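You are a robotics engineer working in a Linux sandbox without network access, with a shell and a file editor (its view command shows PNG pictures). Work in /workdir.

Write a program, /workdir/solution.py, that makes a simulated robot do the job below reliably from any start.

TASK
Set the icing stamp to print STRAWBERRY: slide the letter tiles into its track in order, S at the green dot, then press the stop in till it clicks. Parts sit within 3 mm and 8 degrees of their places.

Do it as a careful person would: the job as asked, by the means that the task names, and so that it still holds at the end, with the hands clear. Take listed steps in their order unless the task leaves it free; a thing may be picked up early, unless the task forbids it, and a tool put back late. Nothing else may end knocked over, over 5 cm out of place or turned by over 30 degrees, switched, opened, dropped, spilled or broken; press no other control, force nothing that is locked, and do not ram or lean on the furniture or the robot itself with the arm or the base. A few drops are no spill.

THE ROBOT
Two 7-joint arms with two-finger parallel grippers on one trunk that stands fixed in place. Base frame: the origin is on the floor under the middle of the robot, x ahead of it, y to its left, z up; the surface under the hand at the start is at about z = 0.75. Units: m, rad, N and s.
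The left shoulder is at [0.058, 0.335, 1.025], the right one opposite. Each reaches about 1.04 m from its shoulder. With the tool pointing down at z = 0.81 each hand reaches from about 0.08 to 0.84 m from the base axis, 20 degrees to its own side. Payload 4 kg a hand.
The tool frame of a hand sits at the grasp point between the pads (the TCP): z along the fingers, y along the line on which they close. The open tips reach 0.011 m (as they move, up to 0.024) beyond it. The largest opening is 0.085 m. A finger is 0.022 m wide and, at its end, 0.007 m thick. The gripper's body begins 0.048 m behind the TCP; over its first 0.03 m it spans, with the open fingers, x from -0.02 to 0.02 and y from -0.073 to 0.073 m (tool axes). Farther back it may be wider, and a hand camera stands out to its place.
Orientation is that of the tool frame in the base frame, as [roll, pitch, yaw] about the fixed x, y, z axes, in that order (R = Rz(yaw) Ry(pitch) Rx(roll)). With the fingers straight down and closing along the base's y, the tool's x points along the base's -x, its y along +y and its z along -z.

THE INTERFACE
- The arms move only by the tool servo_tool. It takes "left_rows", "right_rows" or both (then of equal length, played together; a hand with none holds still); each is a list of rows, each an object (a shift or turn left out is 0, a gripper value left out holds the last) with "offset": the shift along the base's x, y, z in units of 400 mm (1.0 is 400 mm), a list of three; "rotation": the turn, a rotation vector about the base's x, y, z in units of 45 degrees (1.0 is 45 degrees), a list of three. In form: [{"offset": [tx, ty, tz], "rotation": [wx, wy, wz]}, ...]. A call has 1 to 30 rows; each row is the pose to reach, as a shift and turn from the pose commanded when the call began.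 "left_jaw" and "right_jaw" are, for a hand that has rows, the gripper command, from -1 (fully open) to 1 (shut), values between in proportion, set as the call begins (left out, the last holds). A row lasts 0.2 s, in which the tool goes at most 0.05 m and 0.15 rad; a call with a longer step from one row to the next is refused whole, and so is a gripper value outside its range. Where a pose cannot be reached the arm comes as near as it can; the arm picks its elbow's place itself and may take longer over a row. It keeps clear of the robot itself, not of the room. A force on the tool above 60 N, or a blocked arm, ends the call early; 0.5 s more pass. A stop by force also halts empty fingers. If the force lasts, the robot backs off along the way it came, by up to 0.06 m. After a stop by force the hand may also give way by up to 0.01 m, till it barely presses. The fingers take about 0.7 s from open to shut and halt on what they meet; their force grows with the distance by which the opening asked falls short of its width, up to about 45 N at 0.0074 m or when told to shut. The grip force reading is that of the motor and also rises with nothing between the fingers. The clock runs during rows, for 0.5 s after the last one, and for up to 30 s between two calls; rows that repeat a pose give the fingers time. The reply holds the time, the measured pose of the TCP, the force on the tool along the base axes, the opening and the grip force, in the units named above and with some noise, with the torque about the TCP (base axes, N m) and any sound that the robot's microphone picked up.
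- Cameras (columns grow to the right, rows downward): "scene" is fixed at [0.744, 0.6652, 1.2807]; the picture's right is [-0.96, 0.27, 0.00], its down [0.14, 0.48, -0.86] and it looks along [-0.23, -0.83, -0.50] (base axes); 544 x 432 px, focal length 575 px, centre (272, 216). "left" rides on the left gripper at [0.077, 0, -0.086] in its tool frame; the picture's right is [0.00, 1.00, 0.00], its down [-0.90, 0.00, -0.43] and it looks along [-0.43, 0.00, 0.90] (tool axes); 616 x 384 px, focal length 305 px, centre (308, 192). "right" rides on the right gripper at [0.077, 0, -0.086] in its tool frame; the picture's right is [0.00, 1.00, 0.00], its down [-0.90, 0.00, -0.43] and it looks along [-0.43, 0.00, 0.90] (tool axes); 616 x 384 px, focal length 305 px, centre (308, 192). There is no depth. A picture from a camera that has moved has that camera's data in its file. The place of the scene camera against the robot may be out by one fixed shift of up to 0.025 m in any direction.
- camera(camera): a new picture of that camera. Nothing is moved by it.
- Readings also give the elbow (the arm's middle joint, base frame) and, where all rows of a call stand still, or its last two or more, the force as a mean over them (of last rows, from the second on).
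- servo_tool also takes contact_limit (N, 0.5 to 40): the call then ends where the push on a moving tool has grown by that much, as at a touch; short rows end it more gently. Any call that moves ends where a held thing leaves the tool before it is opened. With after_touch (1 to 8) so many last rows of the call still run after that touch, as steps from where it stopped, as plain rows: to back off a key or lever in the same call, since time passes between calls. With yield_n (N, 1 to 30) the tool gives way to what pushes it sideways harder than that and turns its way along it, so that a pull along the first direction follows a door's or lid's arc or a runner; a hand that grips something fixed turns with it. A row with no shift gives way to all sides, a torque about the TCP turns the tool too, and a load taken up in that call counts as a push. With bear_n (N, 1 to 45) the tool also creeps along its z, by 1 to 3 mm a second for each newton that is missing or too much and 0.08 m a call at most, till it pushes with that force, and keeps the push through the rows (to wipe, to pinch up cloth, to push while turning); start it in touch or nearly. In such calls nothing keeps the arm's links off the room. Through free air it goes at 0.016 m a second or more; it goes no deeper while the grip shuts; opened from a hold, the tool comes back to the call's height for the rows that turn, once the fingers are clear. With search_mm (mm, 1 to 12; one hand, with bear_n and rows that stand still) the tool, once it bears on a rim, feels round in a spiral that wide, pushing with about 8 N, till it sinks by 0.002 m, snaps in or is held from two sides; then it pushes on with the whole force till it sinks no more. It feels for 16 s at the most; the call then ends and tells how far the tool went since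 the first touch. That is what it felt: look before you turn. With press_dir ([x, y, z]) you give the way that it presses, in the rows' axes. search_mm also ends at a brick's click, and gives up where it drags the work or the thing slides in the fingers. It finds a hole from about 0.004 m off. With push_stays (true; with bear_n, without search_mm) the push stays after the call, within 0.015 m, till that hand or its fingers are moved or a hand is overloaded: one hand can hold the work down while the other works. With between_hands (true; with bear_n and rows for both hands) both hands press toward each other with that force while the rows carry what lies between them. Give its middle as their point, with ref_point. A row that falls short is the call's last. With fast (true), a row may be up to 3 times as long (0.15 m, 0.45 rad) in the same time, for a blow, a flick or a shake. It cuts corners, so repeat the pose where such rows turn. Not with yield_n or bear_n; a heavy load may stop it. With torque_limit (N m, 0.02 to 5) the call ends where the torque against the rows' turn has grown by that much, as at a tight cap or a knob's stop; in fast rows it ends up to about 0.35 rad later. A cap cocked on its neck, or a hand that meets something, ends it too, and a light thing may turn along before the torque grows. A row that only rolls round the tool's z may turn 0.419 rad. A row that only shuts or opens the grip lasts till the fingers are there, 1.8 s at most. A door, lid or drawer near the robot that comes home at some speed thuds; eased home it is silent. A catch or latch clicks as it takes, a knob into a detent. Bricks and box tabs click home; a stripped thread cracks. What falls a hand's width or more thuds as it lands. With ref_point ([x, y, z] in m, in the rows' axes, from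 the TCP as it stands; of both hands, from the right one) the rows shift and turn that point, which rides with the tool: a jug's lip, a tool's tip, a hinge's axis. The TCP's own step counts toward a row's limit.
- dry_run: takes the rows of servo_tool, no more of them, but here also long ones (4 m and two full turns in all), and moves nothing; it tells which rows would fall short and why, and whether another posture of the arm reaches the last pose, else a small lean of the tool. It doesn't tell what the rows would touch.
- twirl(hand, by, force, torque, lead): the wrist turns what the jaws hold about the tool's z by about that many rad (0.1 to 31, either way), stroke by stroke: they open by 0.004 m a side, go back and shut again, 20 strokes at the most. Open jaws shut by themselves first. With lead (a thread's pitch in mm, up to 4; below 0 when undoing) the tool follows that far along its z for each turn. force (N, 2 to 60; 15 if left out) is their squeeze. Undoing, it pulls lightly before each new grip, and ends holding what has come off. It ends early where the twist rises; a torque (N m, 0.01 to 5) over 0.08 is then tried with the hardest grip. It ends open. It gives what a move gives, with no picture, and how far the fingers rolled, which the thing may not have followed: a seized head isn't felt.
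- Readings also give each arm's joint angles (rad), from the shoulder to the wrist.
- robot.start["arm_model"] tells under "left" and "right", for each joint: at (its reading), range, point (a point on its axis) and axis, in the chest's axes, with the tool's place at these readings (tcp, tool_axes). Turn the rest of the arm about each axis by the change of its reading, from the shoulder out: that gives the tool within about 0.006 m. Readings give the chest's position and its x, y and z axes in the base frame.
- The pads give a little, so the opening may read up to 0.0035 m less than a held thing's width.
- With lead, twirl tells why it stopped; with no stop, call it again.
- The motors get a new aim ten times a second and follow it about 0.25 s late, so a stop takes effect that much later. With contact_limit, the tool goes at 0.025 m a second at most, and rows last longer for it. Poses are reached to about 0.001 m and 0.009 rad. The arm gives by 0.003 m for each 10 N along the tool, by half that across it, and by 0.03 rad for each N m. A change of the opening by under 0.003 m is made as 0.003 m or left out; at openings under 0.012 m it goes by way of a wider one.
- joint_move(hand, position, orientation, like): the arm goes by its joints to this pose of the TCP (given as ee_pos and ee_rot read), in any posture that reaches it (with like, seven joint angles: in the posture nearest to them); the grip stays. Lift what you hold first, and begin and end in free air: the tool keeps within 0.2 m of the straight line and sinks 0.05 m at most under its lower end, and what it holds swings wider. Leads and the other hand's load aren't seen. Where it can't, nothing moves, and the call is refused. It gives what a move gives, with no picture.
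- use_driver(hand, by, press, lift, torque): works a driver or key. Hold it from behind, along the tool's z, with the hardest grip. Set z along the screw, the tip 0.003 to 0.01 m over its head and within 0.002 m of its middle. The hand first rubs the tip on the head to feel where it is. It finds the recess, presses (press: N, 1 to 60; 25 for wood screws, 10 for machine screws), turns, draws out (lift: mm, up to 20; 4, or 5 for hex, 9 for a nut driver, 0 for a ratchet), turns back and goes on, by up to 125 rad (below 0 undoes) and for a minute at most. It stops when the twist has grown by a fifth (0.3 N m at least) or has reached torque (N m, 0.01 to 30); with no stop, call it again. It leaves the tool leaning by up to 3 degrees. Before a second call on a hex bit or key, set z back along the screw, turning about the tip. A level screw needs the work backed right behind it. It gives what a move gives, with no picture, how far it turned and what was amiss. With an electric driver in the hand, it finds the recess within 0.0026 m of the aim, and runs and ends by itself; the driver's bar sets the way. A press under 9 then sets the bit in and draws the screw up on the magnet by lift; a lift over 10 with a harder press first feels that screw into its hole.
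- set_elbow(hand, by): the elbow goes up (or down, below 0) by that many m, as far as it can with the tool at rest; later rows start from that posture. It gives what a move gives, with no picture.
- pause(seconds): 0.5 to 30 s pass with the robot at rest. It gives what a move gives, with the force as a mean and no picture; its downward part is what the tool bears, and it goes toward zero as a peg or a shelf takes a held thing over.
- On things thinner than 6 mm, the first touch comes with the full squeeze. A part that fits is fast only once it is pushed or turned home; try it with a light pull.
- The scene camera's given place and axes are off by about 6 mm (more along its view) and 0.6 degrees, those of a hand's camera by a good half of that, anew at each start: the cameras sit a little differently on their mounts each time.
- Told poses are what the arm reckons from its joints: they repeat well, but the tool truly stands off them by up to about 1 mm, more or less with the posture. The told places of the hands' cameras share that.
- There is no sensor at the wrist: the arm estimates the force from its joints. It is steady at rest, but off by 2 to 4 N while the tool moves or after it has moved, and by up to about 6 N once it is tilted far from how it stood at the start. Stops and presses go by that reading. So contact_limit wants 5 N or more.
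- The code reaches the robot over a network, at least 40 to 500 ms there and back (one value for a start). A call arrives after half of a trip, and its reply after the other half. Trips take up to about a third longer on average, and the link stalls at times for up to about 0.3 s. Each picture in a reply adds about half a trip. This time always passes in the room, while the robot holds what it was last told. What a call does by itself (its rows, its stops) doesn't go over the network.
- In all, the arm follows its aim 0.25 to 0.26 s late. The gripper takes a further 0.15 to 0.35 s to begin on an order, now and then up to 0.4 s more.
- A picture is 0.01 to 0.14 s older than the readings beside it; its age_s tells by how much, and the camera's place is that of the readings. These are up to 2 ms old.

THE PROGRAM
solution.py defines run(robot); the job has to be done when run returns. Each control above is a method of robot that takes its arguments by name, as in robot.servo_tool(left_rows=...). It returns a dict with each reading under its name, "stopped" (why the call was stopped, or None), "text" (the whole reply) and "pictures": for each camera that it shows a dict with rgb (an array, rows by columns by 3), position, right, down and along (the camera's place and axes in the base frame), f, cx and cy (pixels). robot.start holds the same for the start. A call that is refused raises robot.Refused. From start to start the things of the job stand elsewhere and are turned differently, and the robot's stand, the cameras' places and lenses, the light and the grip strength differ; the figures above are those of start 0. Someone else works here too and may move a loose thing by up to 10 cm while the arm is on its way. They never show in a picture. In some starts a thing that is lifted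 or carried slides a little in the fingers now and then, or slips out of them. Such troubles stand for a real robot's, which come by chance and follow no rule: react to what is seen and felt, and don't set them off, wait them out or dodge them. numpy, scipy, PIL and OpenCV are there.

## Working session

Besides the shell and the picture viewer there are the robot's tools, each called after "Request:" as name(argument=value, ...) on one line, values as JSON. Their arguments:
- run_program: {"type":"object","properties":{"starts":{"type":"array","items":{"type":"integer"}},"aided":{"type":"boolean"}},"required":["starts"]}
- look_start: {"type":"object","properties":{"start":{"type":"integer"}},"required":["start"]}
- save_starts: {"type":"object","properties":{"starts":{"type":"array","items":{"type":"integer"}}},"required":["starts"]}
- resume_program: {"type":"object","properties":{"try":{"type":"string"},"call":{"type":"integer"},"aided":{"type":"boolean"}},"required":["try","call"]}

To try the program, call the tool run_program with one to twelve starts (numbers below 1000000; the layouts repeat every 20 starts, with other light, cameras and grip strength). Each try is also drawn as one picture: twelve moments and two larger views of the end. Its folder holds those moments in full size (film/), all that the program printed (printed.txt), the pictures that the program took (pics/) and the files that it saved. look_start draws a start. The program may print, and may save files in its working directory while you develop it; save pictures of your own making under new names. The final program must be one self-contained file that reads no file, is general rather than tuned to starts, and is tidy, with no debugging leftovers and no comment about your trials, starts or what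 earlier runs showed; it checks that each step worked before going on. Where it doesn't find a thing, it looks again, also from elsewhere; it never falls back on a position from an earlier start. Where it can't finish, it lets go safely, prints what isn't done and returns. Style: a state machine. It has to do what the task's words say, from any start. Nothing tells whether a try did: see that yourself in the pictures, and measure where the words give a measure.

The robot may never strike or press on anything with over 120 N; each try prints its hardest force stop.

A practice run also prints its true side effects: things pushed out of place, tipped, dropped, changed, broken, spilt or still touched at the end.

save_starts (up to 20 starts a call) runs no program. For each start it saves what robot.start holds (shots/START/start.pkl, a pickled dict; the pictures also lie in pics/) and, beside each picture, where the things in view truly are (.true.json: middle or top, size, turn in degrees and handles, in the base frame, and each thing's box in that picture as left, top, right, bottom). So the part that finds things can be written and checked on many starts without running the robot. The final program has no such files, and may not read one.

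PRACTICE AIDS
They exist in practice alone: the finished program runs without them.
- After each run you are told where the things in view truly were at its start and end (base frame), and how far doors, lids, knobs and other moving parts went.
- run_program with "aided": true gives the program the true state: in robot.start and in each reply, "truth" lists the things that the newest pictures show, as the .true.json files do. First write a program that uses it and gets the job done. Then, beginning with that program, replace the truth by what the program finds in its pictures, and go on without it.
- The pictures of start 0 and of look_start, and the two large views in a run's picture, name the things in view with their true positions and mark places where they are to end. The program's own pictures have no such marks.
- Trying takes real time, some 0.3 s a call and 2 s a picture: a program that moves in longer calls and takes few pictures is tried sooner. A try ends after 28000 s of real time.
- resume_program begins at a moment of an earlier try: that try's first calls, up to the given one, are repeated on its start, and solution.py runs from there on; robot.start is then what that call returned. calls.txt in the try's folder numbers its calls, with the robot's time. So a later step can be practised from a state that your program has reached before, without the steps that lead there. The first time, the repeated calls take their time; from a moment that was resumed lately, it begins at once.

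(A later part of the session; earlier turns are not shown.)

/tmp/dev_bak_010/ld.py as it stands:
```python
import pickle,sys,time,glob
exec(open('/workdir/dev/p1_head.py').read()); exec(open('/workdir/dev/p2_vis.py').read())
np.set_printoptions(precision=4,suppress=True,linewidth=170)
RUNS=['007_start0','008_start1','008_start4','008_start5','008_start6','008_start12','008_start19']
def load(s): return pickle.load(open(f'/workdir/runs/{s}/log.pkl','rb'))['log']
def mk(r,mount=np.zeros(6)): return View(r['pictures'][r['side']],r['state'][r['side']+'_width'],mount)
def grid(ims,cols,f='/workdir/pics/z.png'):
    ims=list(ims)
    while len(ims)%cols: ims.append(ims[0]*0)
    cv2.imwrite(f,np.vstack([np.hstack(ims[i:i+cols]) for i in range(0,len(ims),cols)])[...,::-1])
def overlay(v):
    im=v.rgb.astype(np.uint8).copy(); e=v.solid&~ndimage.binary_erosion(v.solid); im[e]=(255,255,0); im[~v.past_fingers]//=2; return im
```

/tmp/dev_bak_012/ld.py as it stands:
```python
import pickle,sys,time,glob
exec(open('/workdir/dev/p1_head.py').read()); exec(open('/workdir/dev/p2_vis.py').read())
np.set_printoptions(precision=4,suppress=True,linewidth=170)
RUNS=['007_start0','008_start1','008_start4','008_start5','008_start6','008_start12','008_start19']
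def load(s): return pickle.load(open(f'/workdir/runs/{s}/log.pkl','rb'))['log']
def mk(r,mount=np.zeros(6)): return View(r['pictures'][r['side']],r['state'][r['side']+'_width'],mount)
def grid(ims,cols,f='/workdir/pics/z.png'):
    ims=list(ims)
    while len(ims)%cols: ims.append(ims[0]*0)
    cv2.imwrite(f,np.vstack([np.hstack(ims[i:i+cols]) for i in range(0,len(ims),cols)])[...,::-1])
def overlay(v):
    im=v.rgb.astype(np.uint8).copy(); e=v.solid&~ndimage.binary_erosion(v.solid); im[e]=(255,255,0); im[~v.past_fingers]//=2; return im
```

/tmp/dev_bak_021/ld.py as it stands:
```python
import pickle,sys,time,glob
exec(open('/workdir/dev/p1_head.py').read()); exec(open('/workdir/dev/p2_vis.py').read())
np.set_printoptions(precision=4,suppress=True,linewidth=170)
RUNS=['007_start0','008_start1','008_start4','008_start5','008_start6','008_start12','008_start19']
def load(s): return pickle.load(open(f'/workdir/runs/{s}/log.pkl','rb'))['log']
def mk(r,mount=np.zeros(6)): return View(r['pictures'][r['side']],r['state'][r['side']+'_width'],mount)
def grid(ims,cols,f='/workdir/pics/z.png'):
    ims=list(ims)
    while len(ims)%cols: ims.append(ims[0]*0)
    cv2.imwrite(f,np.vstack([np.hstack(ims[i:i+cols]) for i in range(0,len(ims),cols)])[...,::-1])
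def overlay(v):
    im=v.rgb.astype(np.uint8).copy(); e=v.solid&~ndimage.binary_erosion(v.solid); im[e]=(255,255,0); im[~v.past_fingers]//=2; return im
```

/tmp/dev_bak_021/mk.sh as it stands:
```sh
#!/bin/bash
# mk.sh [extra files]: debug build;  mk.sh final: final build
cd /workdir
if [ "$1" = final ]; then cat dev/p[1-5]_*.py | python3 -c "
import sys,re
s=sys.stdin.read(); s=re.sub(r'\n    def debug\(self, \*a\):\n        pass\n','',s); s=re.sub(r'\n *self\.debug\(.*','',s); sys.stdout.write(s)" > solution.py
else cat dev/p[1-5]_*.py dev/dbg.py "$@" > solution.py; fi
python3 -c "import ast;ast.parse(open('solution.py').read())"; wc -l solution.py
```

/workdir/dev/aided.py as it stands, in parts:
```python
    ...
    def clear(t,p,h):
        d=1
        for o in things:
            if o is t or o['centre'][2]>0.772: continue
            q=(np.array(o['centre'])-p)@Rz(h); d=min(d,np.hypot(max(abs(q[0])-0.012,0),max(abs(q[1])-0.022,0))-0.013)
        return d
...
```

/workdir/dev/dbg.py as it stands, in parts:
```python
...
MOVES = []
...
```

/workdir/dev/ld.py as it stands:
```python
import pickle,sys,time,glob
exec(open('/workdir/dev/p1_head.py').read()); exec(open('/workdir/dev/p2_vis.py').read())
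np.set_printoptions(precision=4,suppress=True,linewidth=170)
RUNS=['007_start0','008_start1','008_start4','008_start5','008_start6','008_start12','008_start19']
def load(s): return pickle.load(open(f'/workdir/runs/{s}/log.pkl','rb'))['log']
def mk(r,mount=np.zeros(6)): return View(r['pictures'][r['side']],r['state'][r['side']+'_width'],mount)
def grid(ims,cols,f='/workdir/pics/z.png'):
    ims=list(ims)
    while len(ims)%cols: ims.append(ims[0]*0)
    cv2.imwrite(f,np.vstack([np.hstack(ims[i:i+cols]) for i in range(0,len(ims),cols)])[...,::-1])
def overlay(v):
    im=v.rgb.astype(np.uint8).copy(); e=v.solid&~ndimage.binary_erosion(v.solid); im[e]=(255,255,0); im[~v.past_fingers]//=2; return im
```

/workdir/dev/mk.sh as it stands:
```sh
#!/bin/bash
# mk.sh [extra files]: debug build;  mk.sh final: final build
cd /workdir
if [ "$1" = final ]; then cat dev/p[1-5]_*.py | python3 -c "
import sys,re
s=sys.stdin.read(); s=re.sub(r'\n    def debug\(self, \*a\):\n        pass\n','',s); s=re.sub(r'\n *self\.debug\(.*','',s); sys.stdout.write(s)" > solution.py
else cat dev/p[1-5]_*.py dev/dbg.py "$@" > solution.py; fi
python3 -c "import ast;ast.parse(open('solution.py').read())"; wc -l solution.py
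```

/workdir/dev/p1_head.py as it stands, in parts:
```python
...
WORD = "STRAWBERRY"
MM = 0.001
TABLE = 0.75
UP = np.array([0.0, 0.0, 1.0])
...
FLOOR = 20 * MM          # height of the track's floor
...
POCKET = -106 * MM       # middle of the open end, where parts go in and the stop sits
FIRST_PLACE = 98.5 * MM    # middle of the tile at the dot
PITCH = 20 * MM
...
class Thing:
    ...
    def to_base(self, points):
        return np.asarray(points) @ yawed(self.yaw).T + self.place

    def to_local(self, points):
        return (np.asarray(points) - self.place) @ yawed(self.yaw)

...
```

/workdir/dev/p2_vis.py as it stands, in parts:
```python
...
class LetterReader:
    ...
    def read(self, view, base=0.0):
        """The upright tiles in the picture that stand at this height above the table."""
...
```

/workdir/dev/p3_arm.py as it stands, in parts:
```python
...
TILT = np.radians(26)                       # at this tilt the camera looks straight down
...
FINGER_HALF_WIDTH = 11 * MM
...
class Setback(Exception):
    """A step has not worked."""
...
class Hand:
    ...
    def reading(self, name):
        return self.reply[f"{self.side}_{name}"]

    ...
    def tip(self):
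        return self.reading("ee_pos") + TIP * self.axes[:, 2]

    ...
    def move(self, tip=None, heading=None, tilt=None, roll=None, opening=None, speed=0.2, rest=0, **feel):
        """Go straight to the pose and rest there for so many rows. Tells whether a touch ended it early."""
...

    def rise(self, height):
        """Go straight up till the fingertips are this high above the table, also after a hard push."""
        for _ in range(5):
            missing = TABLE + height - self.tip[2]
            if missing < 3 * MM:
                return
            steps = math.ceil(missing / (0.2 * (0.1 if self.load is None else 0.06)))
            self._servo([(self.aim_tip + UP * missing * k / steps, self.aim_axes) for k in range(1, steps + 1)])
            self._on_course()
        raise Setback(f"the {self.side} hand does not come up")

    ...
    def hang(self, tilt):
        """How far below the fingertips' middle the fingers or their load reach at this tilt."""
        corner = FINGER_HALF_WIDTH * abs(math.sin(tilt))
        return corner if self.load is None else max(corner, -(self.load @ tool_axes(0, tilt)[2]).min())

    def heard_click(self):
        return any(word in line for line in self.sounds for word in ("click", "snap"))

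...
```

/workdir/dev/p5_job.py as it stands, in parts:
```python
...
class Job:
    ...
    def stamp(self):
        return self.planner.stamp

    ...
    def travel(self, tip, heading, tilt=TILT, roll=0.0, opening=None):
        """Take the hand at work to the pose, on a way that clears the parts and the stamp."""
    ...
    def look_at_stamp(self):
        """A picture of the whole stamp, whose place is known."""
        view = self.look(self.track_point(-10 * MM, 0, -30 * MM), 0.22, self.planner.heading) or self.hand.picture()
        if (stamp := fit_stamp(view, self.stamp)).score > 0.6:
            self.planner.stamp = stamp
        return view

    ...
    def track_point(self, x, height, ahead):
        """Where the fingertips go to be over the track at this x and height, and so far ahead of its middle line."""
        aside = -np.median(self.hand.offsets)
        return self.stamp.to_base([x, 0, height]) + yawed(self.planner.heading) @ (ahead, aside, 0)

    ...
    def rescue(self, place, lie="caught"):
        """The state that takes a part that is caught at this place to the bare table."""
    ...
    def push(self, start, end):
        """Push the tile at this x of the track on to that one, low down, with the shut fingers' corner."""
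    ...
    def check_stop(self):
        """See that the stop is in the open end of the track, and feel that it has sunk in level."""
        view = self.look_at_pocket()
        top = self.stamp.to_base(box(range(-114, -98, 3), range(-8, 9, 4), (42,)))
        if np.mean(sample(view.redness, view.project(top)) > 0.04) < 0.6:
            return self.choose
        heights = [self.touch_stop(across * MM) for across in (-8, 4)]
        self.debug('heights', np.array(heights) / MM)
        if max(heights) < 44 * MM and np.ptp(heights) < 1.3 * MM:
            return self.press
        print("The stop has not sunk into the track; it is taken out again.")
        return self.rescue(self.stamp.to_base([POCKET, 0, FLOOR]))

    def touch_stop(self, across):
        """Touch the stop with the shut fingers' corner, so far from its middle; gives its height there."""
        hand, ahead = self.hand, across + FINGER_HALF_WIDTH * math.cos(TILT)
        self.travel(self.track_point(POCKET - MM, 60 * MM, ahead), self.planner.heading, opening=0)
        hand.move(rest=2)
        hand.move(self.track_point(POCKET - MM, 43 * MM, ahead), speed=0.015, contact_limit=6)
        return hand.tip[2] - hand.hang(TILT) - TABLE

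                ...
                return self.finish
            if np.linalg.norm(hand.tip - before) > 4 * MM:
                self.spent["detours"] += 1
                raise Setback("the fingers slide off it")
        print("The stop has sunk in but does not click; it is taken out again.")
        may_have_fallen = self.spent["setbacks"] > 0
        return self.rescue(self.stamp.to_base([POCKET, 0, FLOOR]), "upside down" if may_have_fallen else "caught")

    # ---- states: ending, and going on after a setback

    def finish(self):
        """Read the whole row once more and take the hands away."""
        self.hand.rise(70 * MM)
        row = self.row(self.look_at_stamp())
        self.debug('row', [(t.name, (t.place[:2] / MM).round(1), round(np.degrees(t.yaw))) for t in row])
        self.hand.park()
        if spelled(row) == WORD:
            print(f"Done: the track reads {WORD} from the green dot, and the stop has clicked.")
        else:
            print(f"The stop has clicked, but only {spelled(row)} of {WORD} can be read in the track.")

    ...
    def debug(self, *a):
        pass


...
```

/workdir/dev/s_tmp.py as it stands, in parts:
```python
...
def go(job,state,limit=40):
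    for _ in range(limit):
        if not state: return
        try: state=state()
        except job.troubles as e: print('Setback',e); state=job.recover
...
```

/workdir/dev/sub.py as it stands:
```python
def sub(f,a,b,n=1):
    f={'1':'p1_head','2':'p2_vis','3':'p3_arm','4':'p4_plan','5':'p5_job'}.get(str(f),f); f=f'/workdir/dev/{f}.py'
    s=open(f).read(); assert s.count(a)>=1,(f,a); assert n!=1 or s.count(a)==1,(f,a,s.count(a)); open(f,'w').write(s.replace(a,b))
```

```bash
cd /workdir; cat > /tmp/a.py <<'E'
exec(open('/workdir/dev/ld.py').read())
D=pickle.load(open('runs/030_start65/log.pkl','rb')); L=D['log']
for i in (len(L)-2,len(L)-1):
    r=L[i]; print(i,r['tag'],r['stamp'])
    for t in r['truth']:
        print('   ',t if ('stop' in str(t).lower() or 'stamp' in str(t).lower()) else '', end='')
    print()
for m in D['moves'][-14:]:
    print(round(m['t'],1), (m['start'][0]*1000).round(1),(m['poses'][-1][0]*1000).round(1), (m['tip']*1000).round(1), m['opt'], m['stopped'])
im=[cv2.resize(L[i]['pictures'][L[i]['side']]['rgb'][60:330,170:470],None,fx=2.5,fy=2.5,interpolation=cv2.INTER_CUBIC) for i in (len(L)-2,len(L)-1)]
grid(im,2)
E
python3 /tmp/a.py
```

```text
90 insert_stop (array([ 0.7626, -0.0208,  0.75  ]), np.float64(1.312331988623482))
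    {'name': 'icing stamp', 'centre': [0.762, -0.022, 0.767], 'size': [0.254, 0.044, 0.035], 'yaw': 75.0, 'tilt': 0, 'foot_top_z': [0.75, 0.785]}                                            {'name': 'end stop', 'centre': [0.689, -0.112, 0.805], 'size': [0.026, 0.026, 0.021], 'yaw': -15.0, 'tilt': 0, 'foot_top_z': [0.794, 0.815]}                
91 check_stop (array([ 0.7623, -0.021 ,  0.75  ]), np.float64(1.3094318076597635))
    {'name': 'icing stamp', 'centre': [0.762, -0.022, 0.767], 'size': [0.254, 0.044, 0.035], 'yaw': 75.0, 'tilt': 0, 'foot_top_z': [0.75, 0.785]}                                            {'name': 'end stop', 'centre': [0.734, -0.124, 0.782], 'size': [0.026, 0.026, 0.021], 'yaw': -16.0, 'tilt': 0, 'foot_top_z': [0.771, 0.792]}                
846.1 [ 736.  -123.1  800. ] [ 736.  -123.5  800. ] [ 736.3 -122.9  800.1] {'contact_limit': 10} None
848.0 [ 736.  -123.5  800. ] [ 736.  -123.5  800. ] [ 736.1 -123.1  800.4] {'right_jaw': 0.2705882352941177, 'contact_limit': 30} None
848.9 [ 736.  -123.5  800. ] [ 736.  -123.5  807.4] [ 736.2 -123.6  808. ] {} None
850.2 [ 736.  -123.5  807.6] [ 691.5 -111.4  813. ] [ 691.3 -111.   813.4] {} None
852.3 [ 691.5 -111.3  813.1] [ 736.6 -123.8  810. ] [ 736.7 -124.2  809.6] {'right_jaw': 1.0} None
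853.6 [ 736.7 -123.9  809.9] [ 736.7 -123.9  809.9] [ 736.8 -124.2  809.7] {} None
855.7 [ 736.7 -124.   809.9] [ 736.6 -123.8  793. ] [ 737.5 -123.4  799.7] {'contact_limit': 6} stopped in row 6 (right hand): the force on the tool changed by as much as was asked; the commanded pose now lies on the row's line, as far along as the tool got
856.6 [ 737.5 -123.4  799.7] [ 737.5 -123.4  807.8] [ 737.1 -123.5  807.3] {} None
857.5 [ 737.4 -123.5  807.7] [ 748.2 -126.9  810. ] [ 747.3 -127.2  809.5] {'right_jaw': 1.0} None
858.8 [ 748.  -127.   809.9] [ 748.  -127.   809.9] [ 747.7 -127.3  810.3] {} None
860.8 [ 748. -127.  810.] [ 748.2 -126.9  793. ] [ 748.2 -126.9  799.7] {'contact_limit': 6} stopped in row 6 (right hand): the force on the tool changed by as much as was asked; the commanded pose now lies on the row's line, as far along as the tool got
862.5 [430.  569.7 970.1] [430. 570. 970.] [429.6 570.1 970.5] {} None
864.0 [ 748.2 -126.9  799.7] [ 748.2 -126.9  870. ] [ 747.5 -127.1  870.3] {} None
867.5 [ 748.1 -126.9  870.1] [ 430. -570.  970.] [ 429.1 -569.7  969.7] {} None
```

View /workdir/pics/z.png

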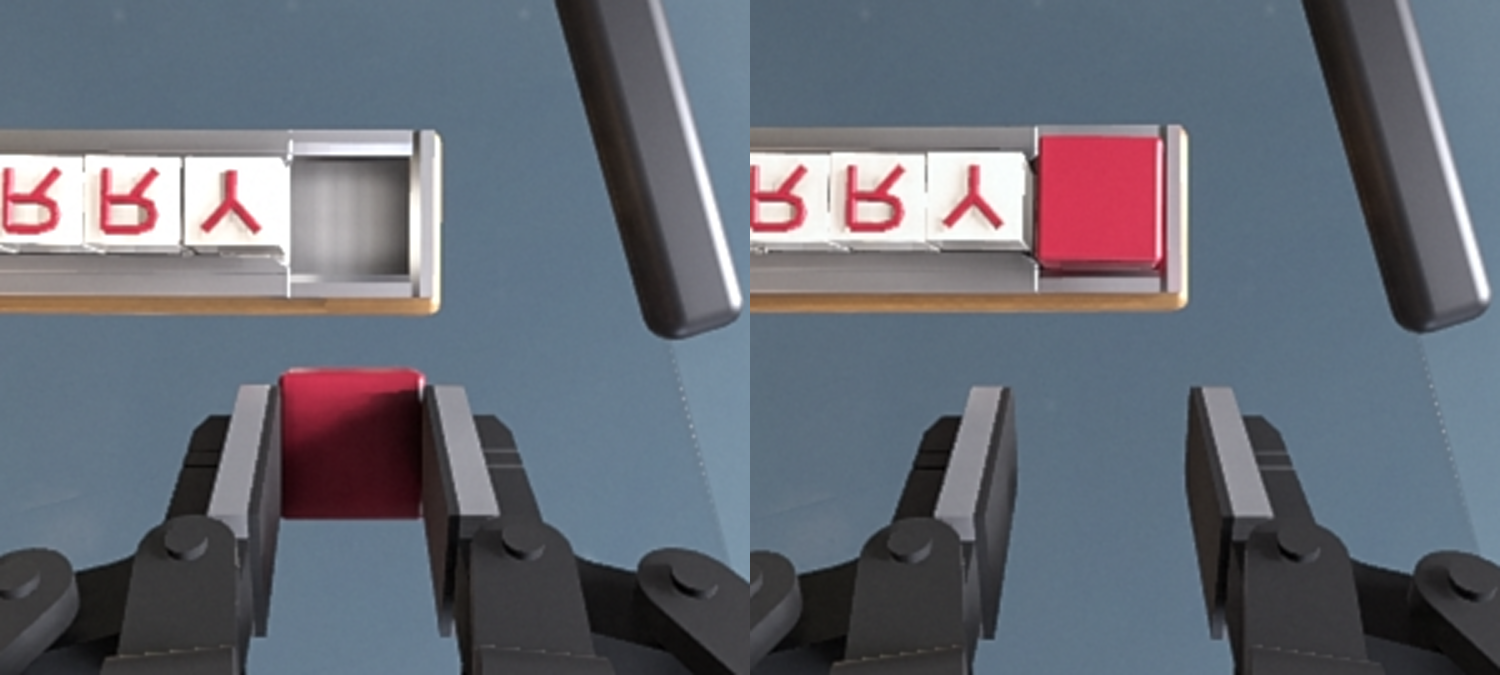

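```bash
cd /workdir; grep -v " pic \|parked\|choose\|inspect" runs/030_start60/trace.txt | grep -B14 -A26 SETBACK; for s in 57 59 63 75 72 54; do echo == $s; grep " press " runs/030_start$s/trace.txt | grep '\['; done; cat dev/e1.py; cat dev/mkres.py; cat dev/b3.py
```

```text
 420.3   held 0.94 0.62 -0.27 -0.77 2.23
 424.1   lowered [-108.07    2.1    38.63] [2.1, 0.7, 0.5]
 429.3   slid [-75.95   4.2   39.13] [0.1, 1.7, 0.4]
 430.3 check_row 
 432.5   row [('B', ([-2.9,  0.3]), 2), ('E', ([-22.6,   0.4]), 2), ('R', ([-42.7,   0.4]), 3), ('R', ([-78.2,   0.2]), 0)]
 440.1   pushed [-85.6    8.96  38.65] [0.1, 1.5, 0.7]
 443.8   row [('B', ([-2.8,  0.5]), 3), ('E', ([-22.4,   0.5]), 3), ('R', ([-42.6,   0.5]), 3), ('R', ([-69.2,   0.7]), 2)]
 447.2 grip Y upright [650.83 -89.97] yaw 275 left h 0.08 t 0.45 cost 0.2/0.2
 453.9   width 19.8 [652.89 -89.98 767.39]
 453.9 insert_tile 
 460.2   held 0.94 0.17 1.62 -0.85 0.4
 464.2   lowered [-106.82    1.03   50.28] [1.1, 0.1, -1.1]
 465.6   lowered [-107.01    0.9    49.88] [2.2, 0.9, 0.3]
 467.1   lowered [-107.05    0.49   49.88] [0.7, 1.3, -1.3]
 467.1 SETBACK it does not go into the track at [740.6  190.49 799.88] [-107.05    0.49   49.88] j=[0.45, 0.864, 0.419, 1.464, -0.639, 0.469, 0.419] stopped=stopped in row 3 (left hand): the force on the tool changed by as much as was asked; the commanded pose now lies on the row's line, as far along as the tool got
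 467.1 recover 
 467.1 put_down 
 476.3   down [675.25 174.8  775.6 ] [675.   175.   767.42] [1.1, 2.4, -1.3] 19.8
 479.5 check_row 
 480.7   row [('B', ([-2.3,  0.5]), 2), ('E', ([-22. ,   0.5]), 2), ('R', ([-42.3,   0.5]), 3), ('R', ([-69.1,   0.7]), 2)]
 482.8   row [('B', ([-3. ,  0.4]), 2), ('E', ([-22.7,   0.4]), 2), ('R', ([-42.8,   0.5]), 3), ('R', ([-69.5,   0.7]), 2)]
 485.0 grip Y upright [671.63 175.02] yaw 269 left h -0.01 t 0.45 cost 0.0/0.0
 491.7   width 19.8 [673.7  175.11 767.68]
 491.7 insert_tile 
 495.9   held 0.97 0.4 0.36 0.24 1.0
 499.7   lowered [-107.1     1.84   38.72] [-0.6, -1.1, -0.6]
 504.1   slid [-96.39   3.7   38.82] [0.1, 0.3, -2.0]
 505.1 check_row 
 507.4   row [('E', ([-22.9,   0.3]), 3), ('R', ([-42.9,   0.4]), 3), ('R', ([-63.3,   0.3]), 3), ('Y', ([-98.7,  -0.1]), 0)]
 512.4   rides [-98.89 -98.78]
 520.9   pushed [-96.98   8.48  38.7 ] [-0.6, 0.6, -1.6]
 525.2   row [('E', ([-20.3,   0.3]), 2), ('R', ([-40.5,   0.4]), 3), ('R', ([-60.5,   0.3]), 3), ('Y', ([-80.5,   0.2]), 3)]
 530.3   rides [-80.97 -80.63]
 534.5 grip stop upright [ 584.58 -140.11] yaw -27 left h -0.47 t 0.45 cost 0.1/0.1
 542.6   width 25.9 [ 586.53 -141.1   768.36]
 542.6 insert_stop 
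 549.3   held -0.32
 558.3   lowered [-105.85    2.15   49.3 ] [-0.35  0.08 -0.06] [-1.2, 1.2, -1.8]
 558.3   settled [-105.85    2.15   49.3 ] [-0.35  0.08 -0.06] [-1.2, 1.2, -1.8]
 560.3 check_stop 
 574.4   heights [41.98 41.84]
== 57
 412.5   press 12 [-106.6     9.03   47.33] [-3.5, -1.1, 13.4] False None
 415.3   press 22 [-106.58    9.22   47.18] [-4.5, -1.5, 24.7] False None
 418.1   press 30 [-106.82    9.54   46.99] [-3.3, 0.5, 32.7] False None
 421.0   press 38 [-106.91    8.87   46.31] [-2.0, 2.9, 40.5] True None
== 59
 545.3   press 12 [-107.08   -9.03   47.16] [1.1, 1.3, 12.5] False None
 548.1   press 22 [-107.26   -8.92   46.21] [0.9, 1.4, 22.2] True None
== 63
 558.8   press 12 [-109.54    9.87   47.24] [-0.3, -2.6, 12.8] False None
 561.8   press 22 [-109.88    9.92   46.9 ] [0.9, -2.2, 22.7] False None
 564.8   press 30 [-109.68    9.74   45.99] [-1.2, -3.6, 32.4] True None
== 75
 531.9   press 12 [-108.59    8.83   47.61] [0.5, 0.1, 12.5] False None
 534.7   press 22 [-108.52    8.69   47.34] [0.3, 1.1, 22.8] False None
 537.5   press 30 [-108.62    8.44   46.71] [0.1, -0.4, 29.6] True None
== 72
 513.6   press 12 [-107.7     9.81   47.11] [1.0, -0.3, 11.6] False None
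 516.3   press 22 [-107.69    9.94   46.92] [-0.2, 0.7, 23.4] False None
 519.1   press 30 [-107.95    9.81   46.01] [-0.5, 1.6, 32.0] True None
== 54
 438.3   press 12 [-106.9     8.88   47.13] [-1.1, -0.8, 13.4] False None
 441.2   press 22 [-106.67    8.54   45.96] [-2.6, -0.2, 24.7] True None
import numpy as np
from scipy.spatial.transform import Rotation
np.set_printoptions(precision=1,suppress=True,linewidth=200)
BACK=18
def run(robot):
    S='right' if robot.start['right_ee_pos'][2]<robot.start['left_ee_pos'][2] else 'left'
    def show(tag,r):
        A=Rotation.from_euler('xyz',r[S+'_ee_rot']).as_matrix()
        print(tag,(np.array(r[S+'_ee_pos'])+0.0235*A[:,2])*1e3,np.degrees(r[S+'_ee_rot']),r[S+'_wrist_force'],r['stopped'],[l for l in r['text'].splitlines() if 'heard' in l.lower() or 'press' in l.lower() or 'push' in l.lower()])
        return A
    A=show('start',robot.start)
    h=(np.array(robot.start[S+'_ee_pos'])-(0.058,0.335 if S=='left' else -0.335,0))*[1,1,0]; h/=np.linalg.norm(h)
    d=-np.sin(np.radians(BACK))*h+[0,0,-np.cos(np.radians(BACK))]
    for f in (12,22,26,29,32,35,38,41,45):
        r=robot.servo_tool(**{S+'_rows':[{'offset':[0,0,0]}]*10},bear_n=f,press_dir=d.tolist()); show(f,r)
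        if 'snap' in r['text']: break
    show('after',robot.pause(seconds=0.5))
"""mkres.py RUN COUNT body.py -> dev/s_tmp.py : scenario that sets up the job for resume_program."""
import sys,pickle,numpy as np
run,count,body=sys.argv[1:4]
t=float(sys.argv[4]) if len(sys.argv)>4 else 1e9
d=pickle.load(open(f'/workdir/runs/{run}/log.pkl','rb'))
last=open(f'/workdir/runs/{run}/trace.txt').read().splitlines()[-1]
mounts=eval(last.replace('array','np.array'))
st=[r['stamp'] for r in d['log'] if r['stamp'] and r['state']['clock']<=t][-1]
def plain(x):
    if isinstance(x,dict): return {k:plain(v) for k,v in x.items()}
    return np.asarray(x).tolist()
s=f'''
MODEL={plain(d['model'])!r}
CHEST={list(map(float,d['log'][0]['state'].get('chest position',[0,0,1.0246])))!r}
def setup(robot):
    global JOB
    robot.start.setdefault('arm_model',MODEL); robot.start.setdefault('chest position',CHEST)
    if 'left_ee_pos' not in robot.start: robot.start.update(robot.pause(seconds=0.5))
    job=JOB=Job(robot); job.statename='s'
    for h,m in zip(job.hands,{[m.tolist() for m in mounts]!r}): h.mount=np.array(m)*MM
    job.planner=Planner(job.table,Thing('stamp',np.array({st[0].tolist()!r}),{float(st[1])!r}),job.hands)
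    job.hand=job.planner.hand; job.count={count}
    return job
def go(job,state,limit=40):
    for _ in range(limit):
        if not state: return
        try: state=state()
        except job.troubles as e: print('Setback',e); state=job.recover
def run(robot):
    job=setup(robot)
    try: scenario(job)
    except Exception: print(traceback.format_exc())
    finally:
        TRACE.append(str([h.mount*1000 for h in JOB.hands]))
        print('\\n'.join(l for l in TRACE[:-1] if ' pic ' not in l)[:3500])
        open('trace.txt', 'w').write('\\n'.join(TRACE)); pickle.dump({{'log': LOG, 'moves': MOVES, 'model': MODEL}}, open('log.pkl', 'wb'))
'''
open('/workdir/dev/s_tmp.py','w').write(s+open(body).read())
def scenario(job):
    hand=job.hand; hand.load=box((-13,13),(-13,13),(-2,20)); job.ahead=2*MM; job.above=18.5*MM
    job.part=Thing('stop',hand.tip,0); hand.offsets=[OFF*MM]
    tp=job.track_point
    job.track_point=lambda x,h,a: tp(x+DX*MM*(hand.load is not None and job.spent["detours"]==0),h,a+DY*MM*(hand.load is not None and job.spent["detours"]==0))
    go(job,job.insert_stop,40)
```

```bash
cd /workdir; cat > /tmp/a.py <<'E'
import pickle,sys,numpy as np
for s in sys.argv[1:]:
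    D=pickle.load(open(f'runs/{s}/log.pkl','rb')); L=D['log']; last=None; out=[]
    for i,r in enumerate(L):
        for t in r['truth']:
            if t['name']=='icing stamp':
                c=(round(t['centre'][0]*1000),round(t['centre'][1]*1000),t['yaw'])
                if c!=last: out.append(f"{r['state']['clock']:.0f}:{r['tag']}:{c}")
                last=c
    print(s,' '.join(out))
E
python3 /tmp/a.py 030_start63 030_start57 030_start75 030_start59 030_start65 025_start44; python3 - <<'E'
import pickle,numpy as np
np.set_printoptions(suppress=True)
D=pickle.load(open('/workdir/runs/030_start63/log.pkl','rb'))
for m in D['moves'][-22:]:
    print(round(m['t'],1), (m['start'][0]*1000).round(1),(m['poses'][-1][0]*1000).round(1), (m['tip']*1000).round(1), {k:v for k,v in m['opt'].items() if k!='press_dir'}, (m['stopped'] or '')[:30])
E
```

```text
030_start63 13:survey:(739, -66, -84.0) 143:check_row:(738, -66, -84.0) 171:check_row:(738, -66, -83.0) 281:check_row:(737, -65, -83.0) 370:check_row:(736, -65, -83.0) 428:check_row:(735, -64, -82.0) 570:finish:(731, -65, -81.0)
030_start57 13:survey:(744, 121, -89.0) 426:finish:(740, 122, -87.0)
030_start75 12:survey:(721, -66, -88.0) 120:check_row:(720, -66, -88.0) 142:check_row:(720, -66, -87.0) 241:check_row:(719, -66, -87.0) 541:finish:(717, -65, -86.0)
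030_start59 13:survey:(803, 136, 89.0) 177:check_row:(802, 136, 89.0) 384:check_row:(801, 136, 89.0) 552:finish:(799, 137, 88.0)
030_start65 13:survey:(765, -26, 77.0) 147:check_row:(764, -26, 77.0) 230:check_row:(763, -26, 76.0) 286:check_row:(762, -26, 76.0) 390:check_row:(761, -26, 76.0) 443:check_row:(761, -26, 75.0) 495:check_row:(760, -26, 75.0) 532:check_row:(760, -25, 75.0) 625:check_stop:(761, -24, 75.0) 680:check_stop:(761, -23, 75.0) 735:check_stop:(762, -22, 75.0) 760:put_down:(761, -22, 75.0) 789:check_stop:(762, -22, 75.0)
025_start44 12:survey:(818, 77, -89.0) 220:check_row:(817, 77, -89.0) 467:finish:(819, 76, -89.0)
537.7 [721.9  43.2 807.9] [675.3  36.5 813. ] [674.7  37.2 812. ] {} 
540.2 [675.2  36.6 812.8] [721.2  43.8 810. ] [721.4  43.9 809.8] {'right_jaw': 1.0} 
541.6 [721.2  43.8 810. ] [721.2  43.8 810. ] [721.3  43.9 809.8] {} 
544.0 [721.3  43.8 809.9] [721.2  43.8 793. ] [721.4  44.6 797.3] {'contact_limit': 6} stopped in row 6 (right hand):
545.1 [721.4  44.6 797.3] [721.4  44.6 807.8] [720.9  44.7 807.7] {} 
546.0 [721.3  44.6 807.8] [733.1  45.6 810. ] [732.6  44.6 809.1] {'right_jaw': 1.0} 
547.4 [733.   45.4 809.8] [733.   45.4 809.8] [732.6  44.4 809.2] {} 
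549.4 [732.9  45.2 809.7] [733.1  45.6 793. ] [734.1  46.  797.4] {'contact_limit': 6} 
550.5 [733.1  45.6 793. ] [733.1  45.6 803.4] [732.9  45.7 804. ] {} 
551.4 [733.   45.6 803.5] [733.   45.6 807.4] [733.1  45.8 807.5] {} 
552.4 [733.1  45.6 807.4] [728.1  44.8 810. ] [728.2  44.6 809.5] {'right_jaw': 1.0} 
553.8 [728.1  44.8 809.9] [728.1  44.8 809.9] [728.4  44.7 809.6] {} 
555.8 [728.2  44.8 809.8] [728.1  44.8 793. ] [729.   44.8 797.4] {'contact_limit': 6} 
558.8 [728.1  44.8 793. ] [728.1  44.8 793. ] [729.1  45.  797.2] {'bear_n': 12} 
561.8 [729.1  45.  797.2] [729.1  45.  797.2] [729.1  45.4 796.9] {'bear_n': 22} 
564.8 [729.1  45.4 796.9] [729.1  45.4 796.9] [728.9  45.2 796. ] {'bear_n': 30} 
566.0 [728.9  45.2 796. ] [728.9  45.2 820. ] [725.   43.8 796.5] {} 
567.4 [725.   43.8 796.5] [725.   43.8 820. ] [719.9  40.6 809.3] {} 
568.6 [719.9  40.6 809.3] [719.9  40.6 820. ] [719.9  39.9 820.5] {} 
570.2 [719.9  40.5 820.1] [682.9 -59.9 837.8] [682.8 -60.3 838.3] {} 
572.1 [682.9 -60.  837.9] [682.9 -60.  869.6] [682.7 -60.3 869.4] {} 
575.9 [682.8 -60.  869.6] [ 430. -570.  970.] [ 429.8 -570.3  971.1] {} 
```

```bash
cd /workdir; cp -r dev /tmp/dev_bak_030; python3 - <<'E'
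exec(open('/workdir/dev/sub.py').read())
s=open('/workdir/dev/p5_job.py').read()
a=s.index("        heights = [self.touch_stop(across"); b=s.index("    # ---- states: ending")
new='''        letter = self.touch(FIRST_PLACE - (len(WORD) - 2) * PITCH, 0)
        heights = [self.touch(POCKET - MM, across * MM) - letter for across in (-8, 4)]
        self.debug('heights', letter / MM, np.array(heights) / MM)
        if max(heights) < -MM and np.ptp(heights) < 1.3 * MM:
            return self.press
        print("The stop has not sunk into the track; it is taken out again.")
        return self.rescue(self.stamp.to_base([POCKET, 0, FLOOR]))

    def touch(self, x, across):
        """Touch what stands at this place of the track with the shut fingers' corner; gives its height."""
        hand, ahead = self.hand, across + FINGER_HALF_WIDTH * math.cos(TILT)
        self.travel(self.track_point(x, 60 * MM, ahead), self.planner.heading, opening=0)
        hand.move(rest=2)
        hand.move(self.track_point(x, 43 * MM, ahead), speed=0.015, contact_limit=6)
        return hand.tip[2] - hand.hang(TILT) - TABLE

    def press(self):
        """Press the stop in, harder and harder, till it clicks.

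        The arm gives way about its shoulder, so a push square to the line from there comes out straight down.
        """
        hand = self.hand
        hand.sounds.clear()
        self.touch(POCKET - MM, -MM)
        line = hand.tip - hand.shoulder
        down = np.cross(line, np.cross(line, UP))
        down /= np.linalg.norm(down)
        for force in (12, 22, 30, 38, 45):
            before = hand.tip
            hand.move(rest=10, bear_n=force, press_dir=down.tolist())
            self.debug('press', force, self.stamp.to_local(hand.tip) / MM, hand.reading('wrist_force'), hand.heard_click(), hand.reply['stopped'])
            self.clicked, slid_off = hand.heard_click(), np.linalg.norm(hand.tip - before) > 4 * MM
            if self.clicked or slid_off:
                break
        hand.rise(60 * MM, -down)
        self.debug('risen', self.stamp.to_local(hand.tip) / MM)
        if self.clicked:
            return self.finish
        if slid_off:
            self.spent["detours"] += 1
            raise Setback("the fingers slide off it")
        print("The stop has sunk in but does not click; it is taken out again.")
        may_have_fallen = self.spent["setbacks"] > 0
        return self.rescue(self.stamp.to_base([POCKET, 0, FLOOR]), "upside down" if may_have_fallen else "caught")

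'''
open('/workdir/dev/p5_job.py','w').write(s[:a]+new+s[b:])
sub(5,'''        self.hand.rise(70 * MM)
        row = self.row(self.look_at_stamp())''','''        row = self.row(self.look_at_stamp())''')
sub(3,'''    def rise(self, height):
        """Go straight up till the fingertips are this high above the table, also after a hard push."""''','''    def rise(self, height, up=UP):
        """Go up that way till the fingertips are this high above the table, also after a hard push."""''')
sub(3,'''(self.aim_tip + UP * missing * k / steps, self.aim_axes)''','''(self.aim_tip + up * missing * k / steps, self.aim_axes)''')
E
cat dev/sub.py; grep -n touch_stop dev/*.py; cat > dev/b4.py <<'E'
def scenario(job):
    go(job,job.check_stop,10)
    for m in MOVES[-9:]: print((m['start'][0]*1000).round(1),(m['poses'][-1][0]*1000).round(1), (m['tip']*1000).round(1))
E
python3 dev/mkres.py 030_start65 10 dev/b4.py 860; dev/mk.sh dev/s_tmp.py
```

```text
def sub(f,a,b,n=1):
    f={'1':'p1_head','2':'p2_vis','3':'p3_arm','4':'p4_plan','5':'p5_job'}.get(str(f),f); f=f'/workdir/dev/{f}.py'
    s=open(f).read(); assert s.count(a)>=1,(f,a); assert n!=1 or s.count(a)==1,(f,a,s.count(a)); open(f,'w').write(s.replace(a,b))
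1622 solution.py
```

Request:
resume_program(try="030_start65", call=560, aided=true)

```text
start 65: the program ran to its end; ended at 890 s after 26 calls; force stops 0; side effects: none; picture: runs/031_start65/film.png
truly, at the start (base frame, m): icing stamp middle [0.765, -0.026, 0.767], turned 77.0 degrees; letter s tile middle [0.665, -0.029, 0.762], turned -76.0 degrees; letter t tile middle [0.539, 0.0, 0.762], turned 136.0 degrees; letter r tile middle [0.58, -0.125, 0.762], turned -99.0 degrees; letter a tile middle [0.617, 0.085, 0.762], turned 146.0 degrees; letter w tile middle [0.595, -0.064, 0.762], turned -68.0 degrees; letter b tile middle [0.57, 0.148, 0.762], turned -11.0 degrees; letter e tile middle [0.662, -0.078, 0.762], turned -111.0 degrees; letter r tile middle [0.545, -0.07, 0.762], turned -92.0 degrees; letter r tile middle [0.67, 0.046, 0.762], turned -88.0 degrees; letter y tile middle [0.53, -0.141, 0.762], turned -16.0 degrees; end stop middle [0.541, -0.231, 0.76], turned 28.0 degrees; icing scraper middle [0.657, 0.2, 0.756], turned -82.0 degrees; strawberry middle [0.691, 0.457, 0.767], turned 172.0 degrees; front carrier clip middle [0.861, 0.11, 0.82], turned to 166.0 degrees (shut 0.0, open 168.0); strawberry middle [0.66, 0.502, 0.77], turned -80.0 degrees
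truly, at the end (base frame, m): icing stamp middle [0.762, -0.022, 0.767], turned 75.0 degrees; letter s tile middle [0.788, 0.074, 0.782], turned 74.0 degrees; letter t tile middle [0.783, 0.055, 0.782], turned 74.0 degrees; letter r tile middle [0.752, -0.061, 0.782], turned 74.0 degrees; letter a tile middle [0.772, 0.016, 0.782], turned 74.0 degrees; letter w tile middle [0.767, -0.003, 0.782], turned 74.0 degrees; letter b tile middle [0.762, -0.022, 0.782], turned 74.0 degrees; letter e tile middle [0.757, -0.041, 0.782], turned 74.0 degrees; letter r tile middle [0.747, -0.08, 0.782], turned 74.0 degrees; letter r tile middle [0.778, 0.035, 0.782], turned 74.0 degrees; letter y tile middle [0.741, -0.099, 0.782], turned 74.0 degrees; end stop middle [0.734, -0.123, 0.781], turned -15.0 degrees; strawberry middle [0.66, 0.502, 0.77], turned -80.0 degrees; strawberry middle [0.691, 0.457, 0.767], turned 172.0 degrees; side plate middle [0.7, 0.5, 0.76], turned -90.0 degrees; strawberry middle [0.722, 0.533, 0.77], turned -60.0 degrees
truly, parts that move: front carrier clip turns from 0 (shut) to 168 (open) degrees: 166 at the start, 166 to 166 on the way, 166 at the end; turntable platter turns from 0 (shut) to 360 (open) degrees: 0 at the start, 0 to 0 on the way, 0 at the end
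Done: the track reads STRAWBERRY from the green dot, and the stop has clicked.
[ 743.2 -126.2  809.9] [ 743.4 -126.4  793. ] [ 743.7 -126.1  799.3]
[ 743.7 -126.1  799.3] [ 743.7 -126.1  799.3] [ 743.1 -126.4  799.5]
[ 743.1 -126.4  799.5] [ 743.1 -126.4  799.5] [ 743.  -126.1  798.3]
[ 743.  -126.1  798.3] [ 746.4 -125.1  809.5] [ 743.1 -126.1  798.4]
[ 743.1 -126.1  798.4] [ 746.4 -125.1  809.5] [ 743.7 -126.   801.2]
[ 743.7 -126.   801.2] [ 746.3 -125.2  809.6] [ 746.5 -125.3  809.8]
[ 746.3 -125.3  809.6] [710.5 -17.1 837.8] [710.5 -17.3 837.9]
[710.5 -17.2 837.8] [710.5 -17.2 870. ] [710.3 -17.3 870.2]
[710.5 -17.2 870. ] [ 430. -570.  970.] [ 430.3 -569.2  970.1]
 850.2 check_stop 
 868.3   heights 47.06 [-2.28 -2.18]
 868.3 press 
 876.5   press 12 [-107.08   -8.54   49.53] [-1.0, 0.6, 12.0] False None
 879.4   press 22 [-106.85   -8.41   48.34] [-1.6, 1.5, 23.5] True None
 882.0   risen [-105.19  -11.52   59.84]
 882.0 finish 
 883.5   row [('S', ([98.8, -0. ]), -1), ('T', ([79.3, -0.3]), -1), ('R', ([59.5, -0.5]), -2), ('A', ([39.8, -0.3]), -1), ('W', ([20.2, -0.3]), -1), ('B', ([ 0.6, -0.4]), -1), ('E', ([-18.7,  -0.4]), -1), ('R', ([-38.6,  -0.4]), -2), ('R', ([-58.2,  -0.4]), -1), ('Y', ([-77.7,  -0.5]), 0)]
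 889.7   parked right from [ 0.82  0.96  0.5   1.12 -0.1   0.81 -0.79]
```

```bash
cd /workdir; python3 - <<'E'
exec(open('/workdir/dev/sub.py').read())
sub(5,"hand.rise(60 * MM, -down)","hand.rise(70 * MM, -down)")
E
dev/mk.sh; sed -n 225,275p dev/p5_job.py
```

```text
1594 solution.py
            for heading, height in stands:
                if view := self.look(tile.place - 0.05 * direction(heading), height, heading, opening=0.02):
                    sightings += [(view, seen) for seen in self.reader.read(view)]
            if (mount := fit_mount(sightings)) is not None:
                hand.mount = mount
                return
        print(f"Too few letters were seen to set the {hand.side} camera right; its told pose is used.")

    def choose(self):
        """Settle on the part to take next, or search if one is missing."""
        if self.wanted_is_known():
            parts = [part for part in self.parts if part.name == self.wanted]
        else:
            parts = [part for part in self.parts if part.name == "tile" and self.wanted != "stop"]
        if not parts:
            return self.search
        plans = [(plan, part) for part in parts if (plan := self.planner.plan(part, self.hands, self.hands))]
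        if not plans:
            self.parts = [part for part in self.parts if part not in parts]
            self.spent["detours"] += 1
            raise Setback("it is out of reach")
        self.plan, self.part = min(plans, key=lambda pair: pair[0].cost)
        self.last_seen, self.looked_with = self.part.place, set()
        return self.inspect

    def search(self):
        """Look for the wanted part round where it was last, then all over the table."""
        shifts = [(-0.07, 0), (-0.2, 0), (0.04, 0.1), (0.04, -0.1)]
        near = [] if self.last_seen is None else [self.last_seen[:2] + shift for shift in shifts]
        examined = []
        for view in filter(None, (self.look_from_any_hand(place, HIGH) for place in near + OVERVIEW + FARTHER)):
            self.observe(view)
            for stray in find_strays(view, self.parts + [self.stamp]):
                whole = view.shows(stray + box((-25, 25), (-25, 25), (0,))).all()
                new = all(distance(stray, other) > 15 * MM for other in examined)
                on_table = not self.planner.at_stamp(view.relevelled(stray, 35 * MM))
                if whole and new and on_table and not self.wanted_is_known():
                    examined.append(stray)
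                    if (part := self.examine(stray)) and (part.name == "stop") == (self.wanted == "stop"):
                        return self.choose
            if self.wanted_is_known():
                return self.choose
        return self.compare

    def examine(self, place):
        """Find out from several sides what lies at the place; gives it if it is a fallen part."""
        top = self.look_from_any_hand(place - (0.025, 0, 0), CLOSE)
        if top is None:
            return None
        self.observe(top)
        place = min(find_strays(top, self.parts + [self.stamp]), key=lambda p: distance(p, place), default=None)
```

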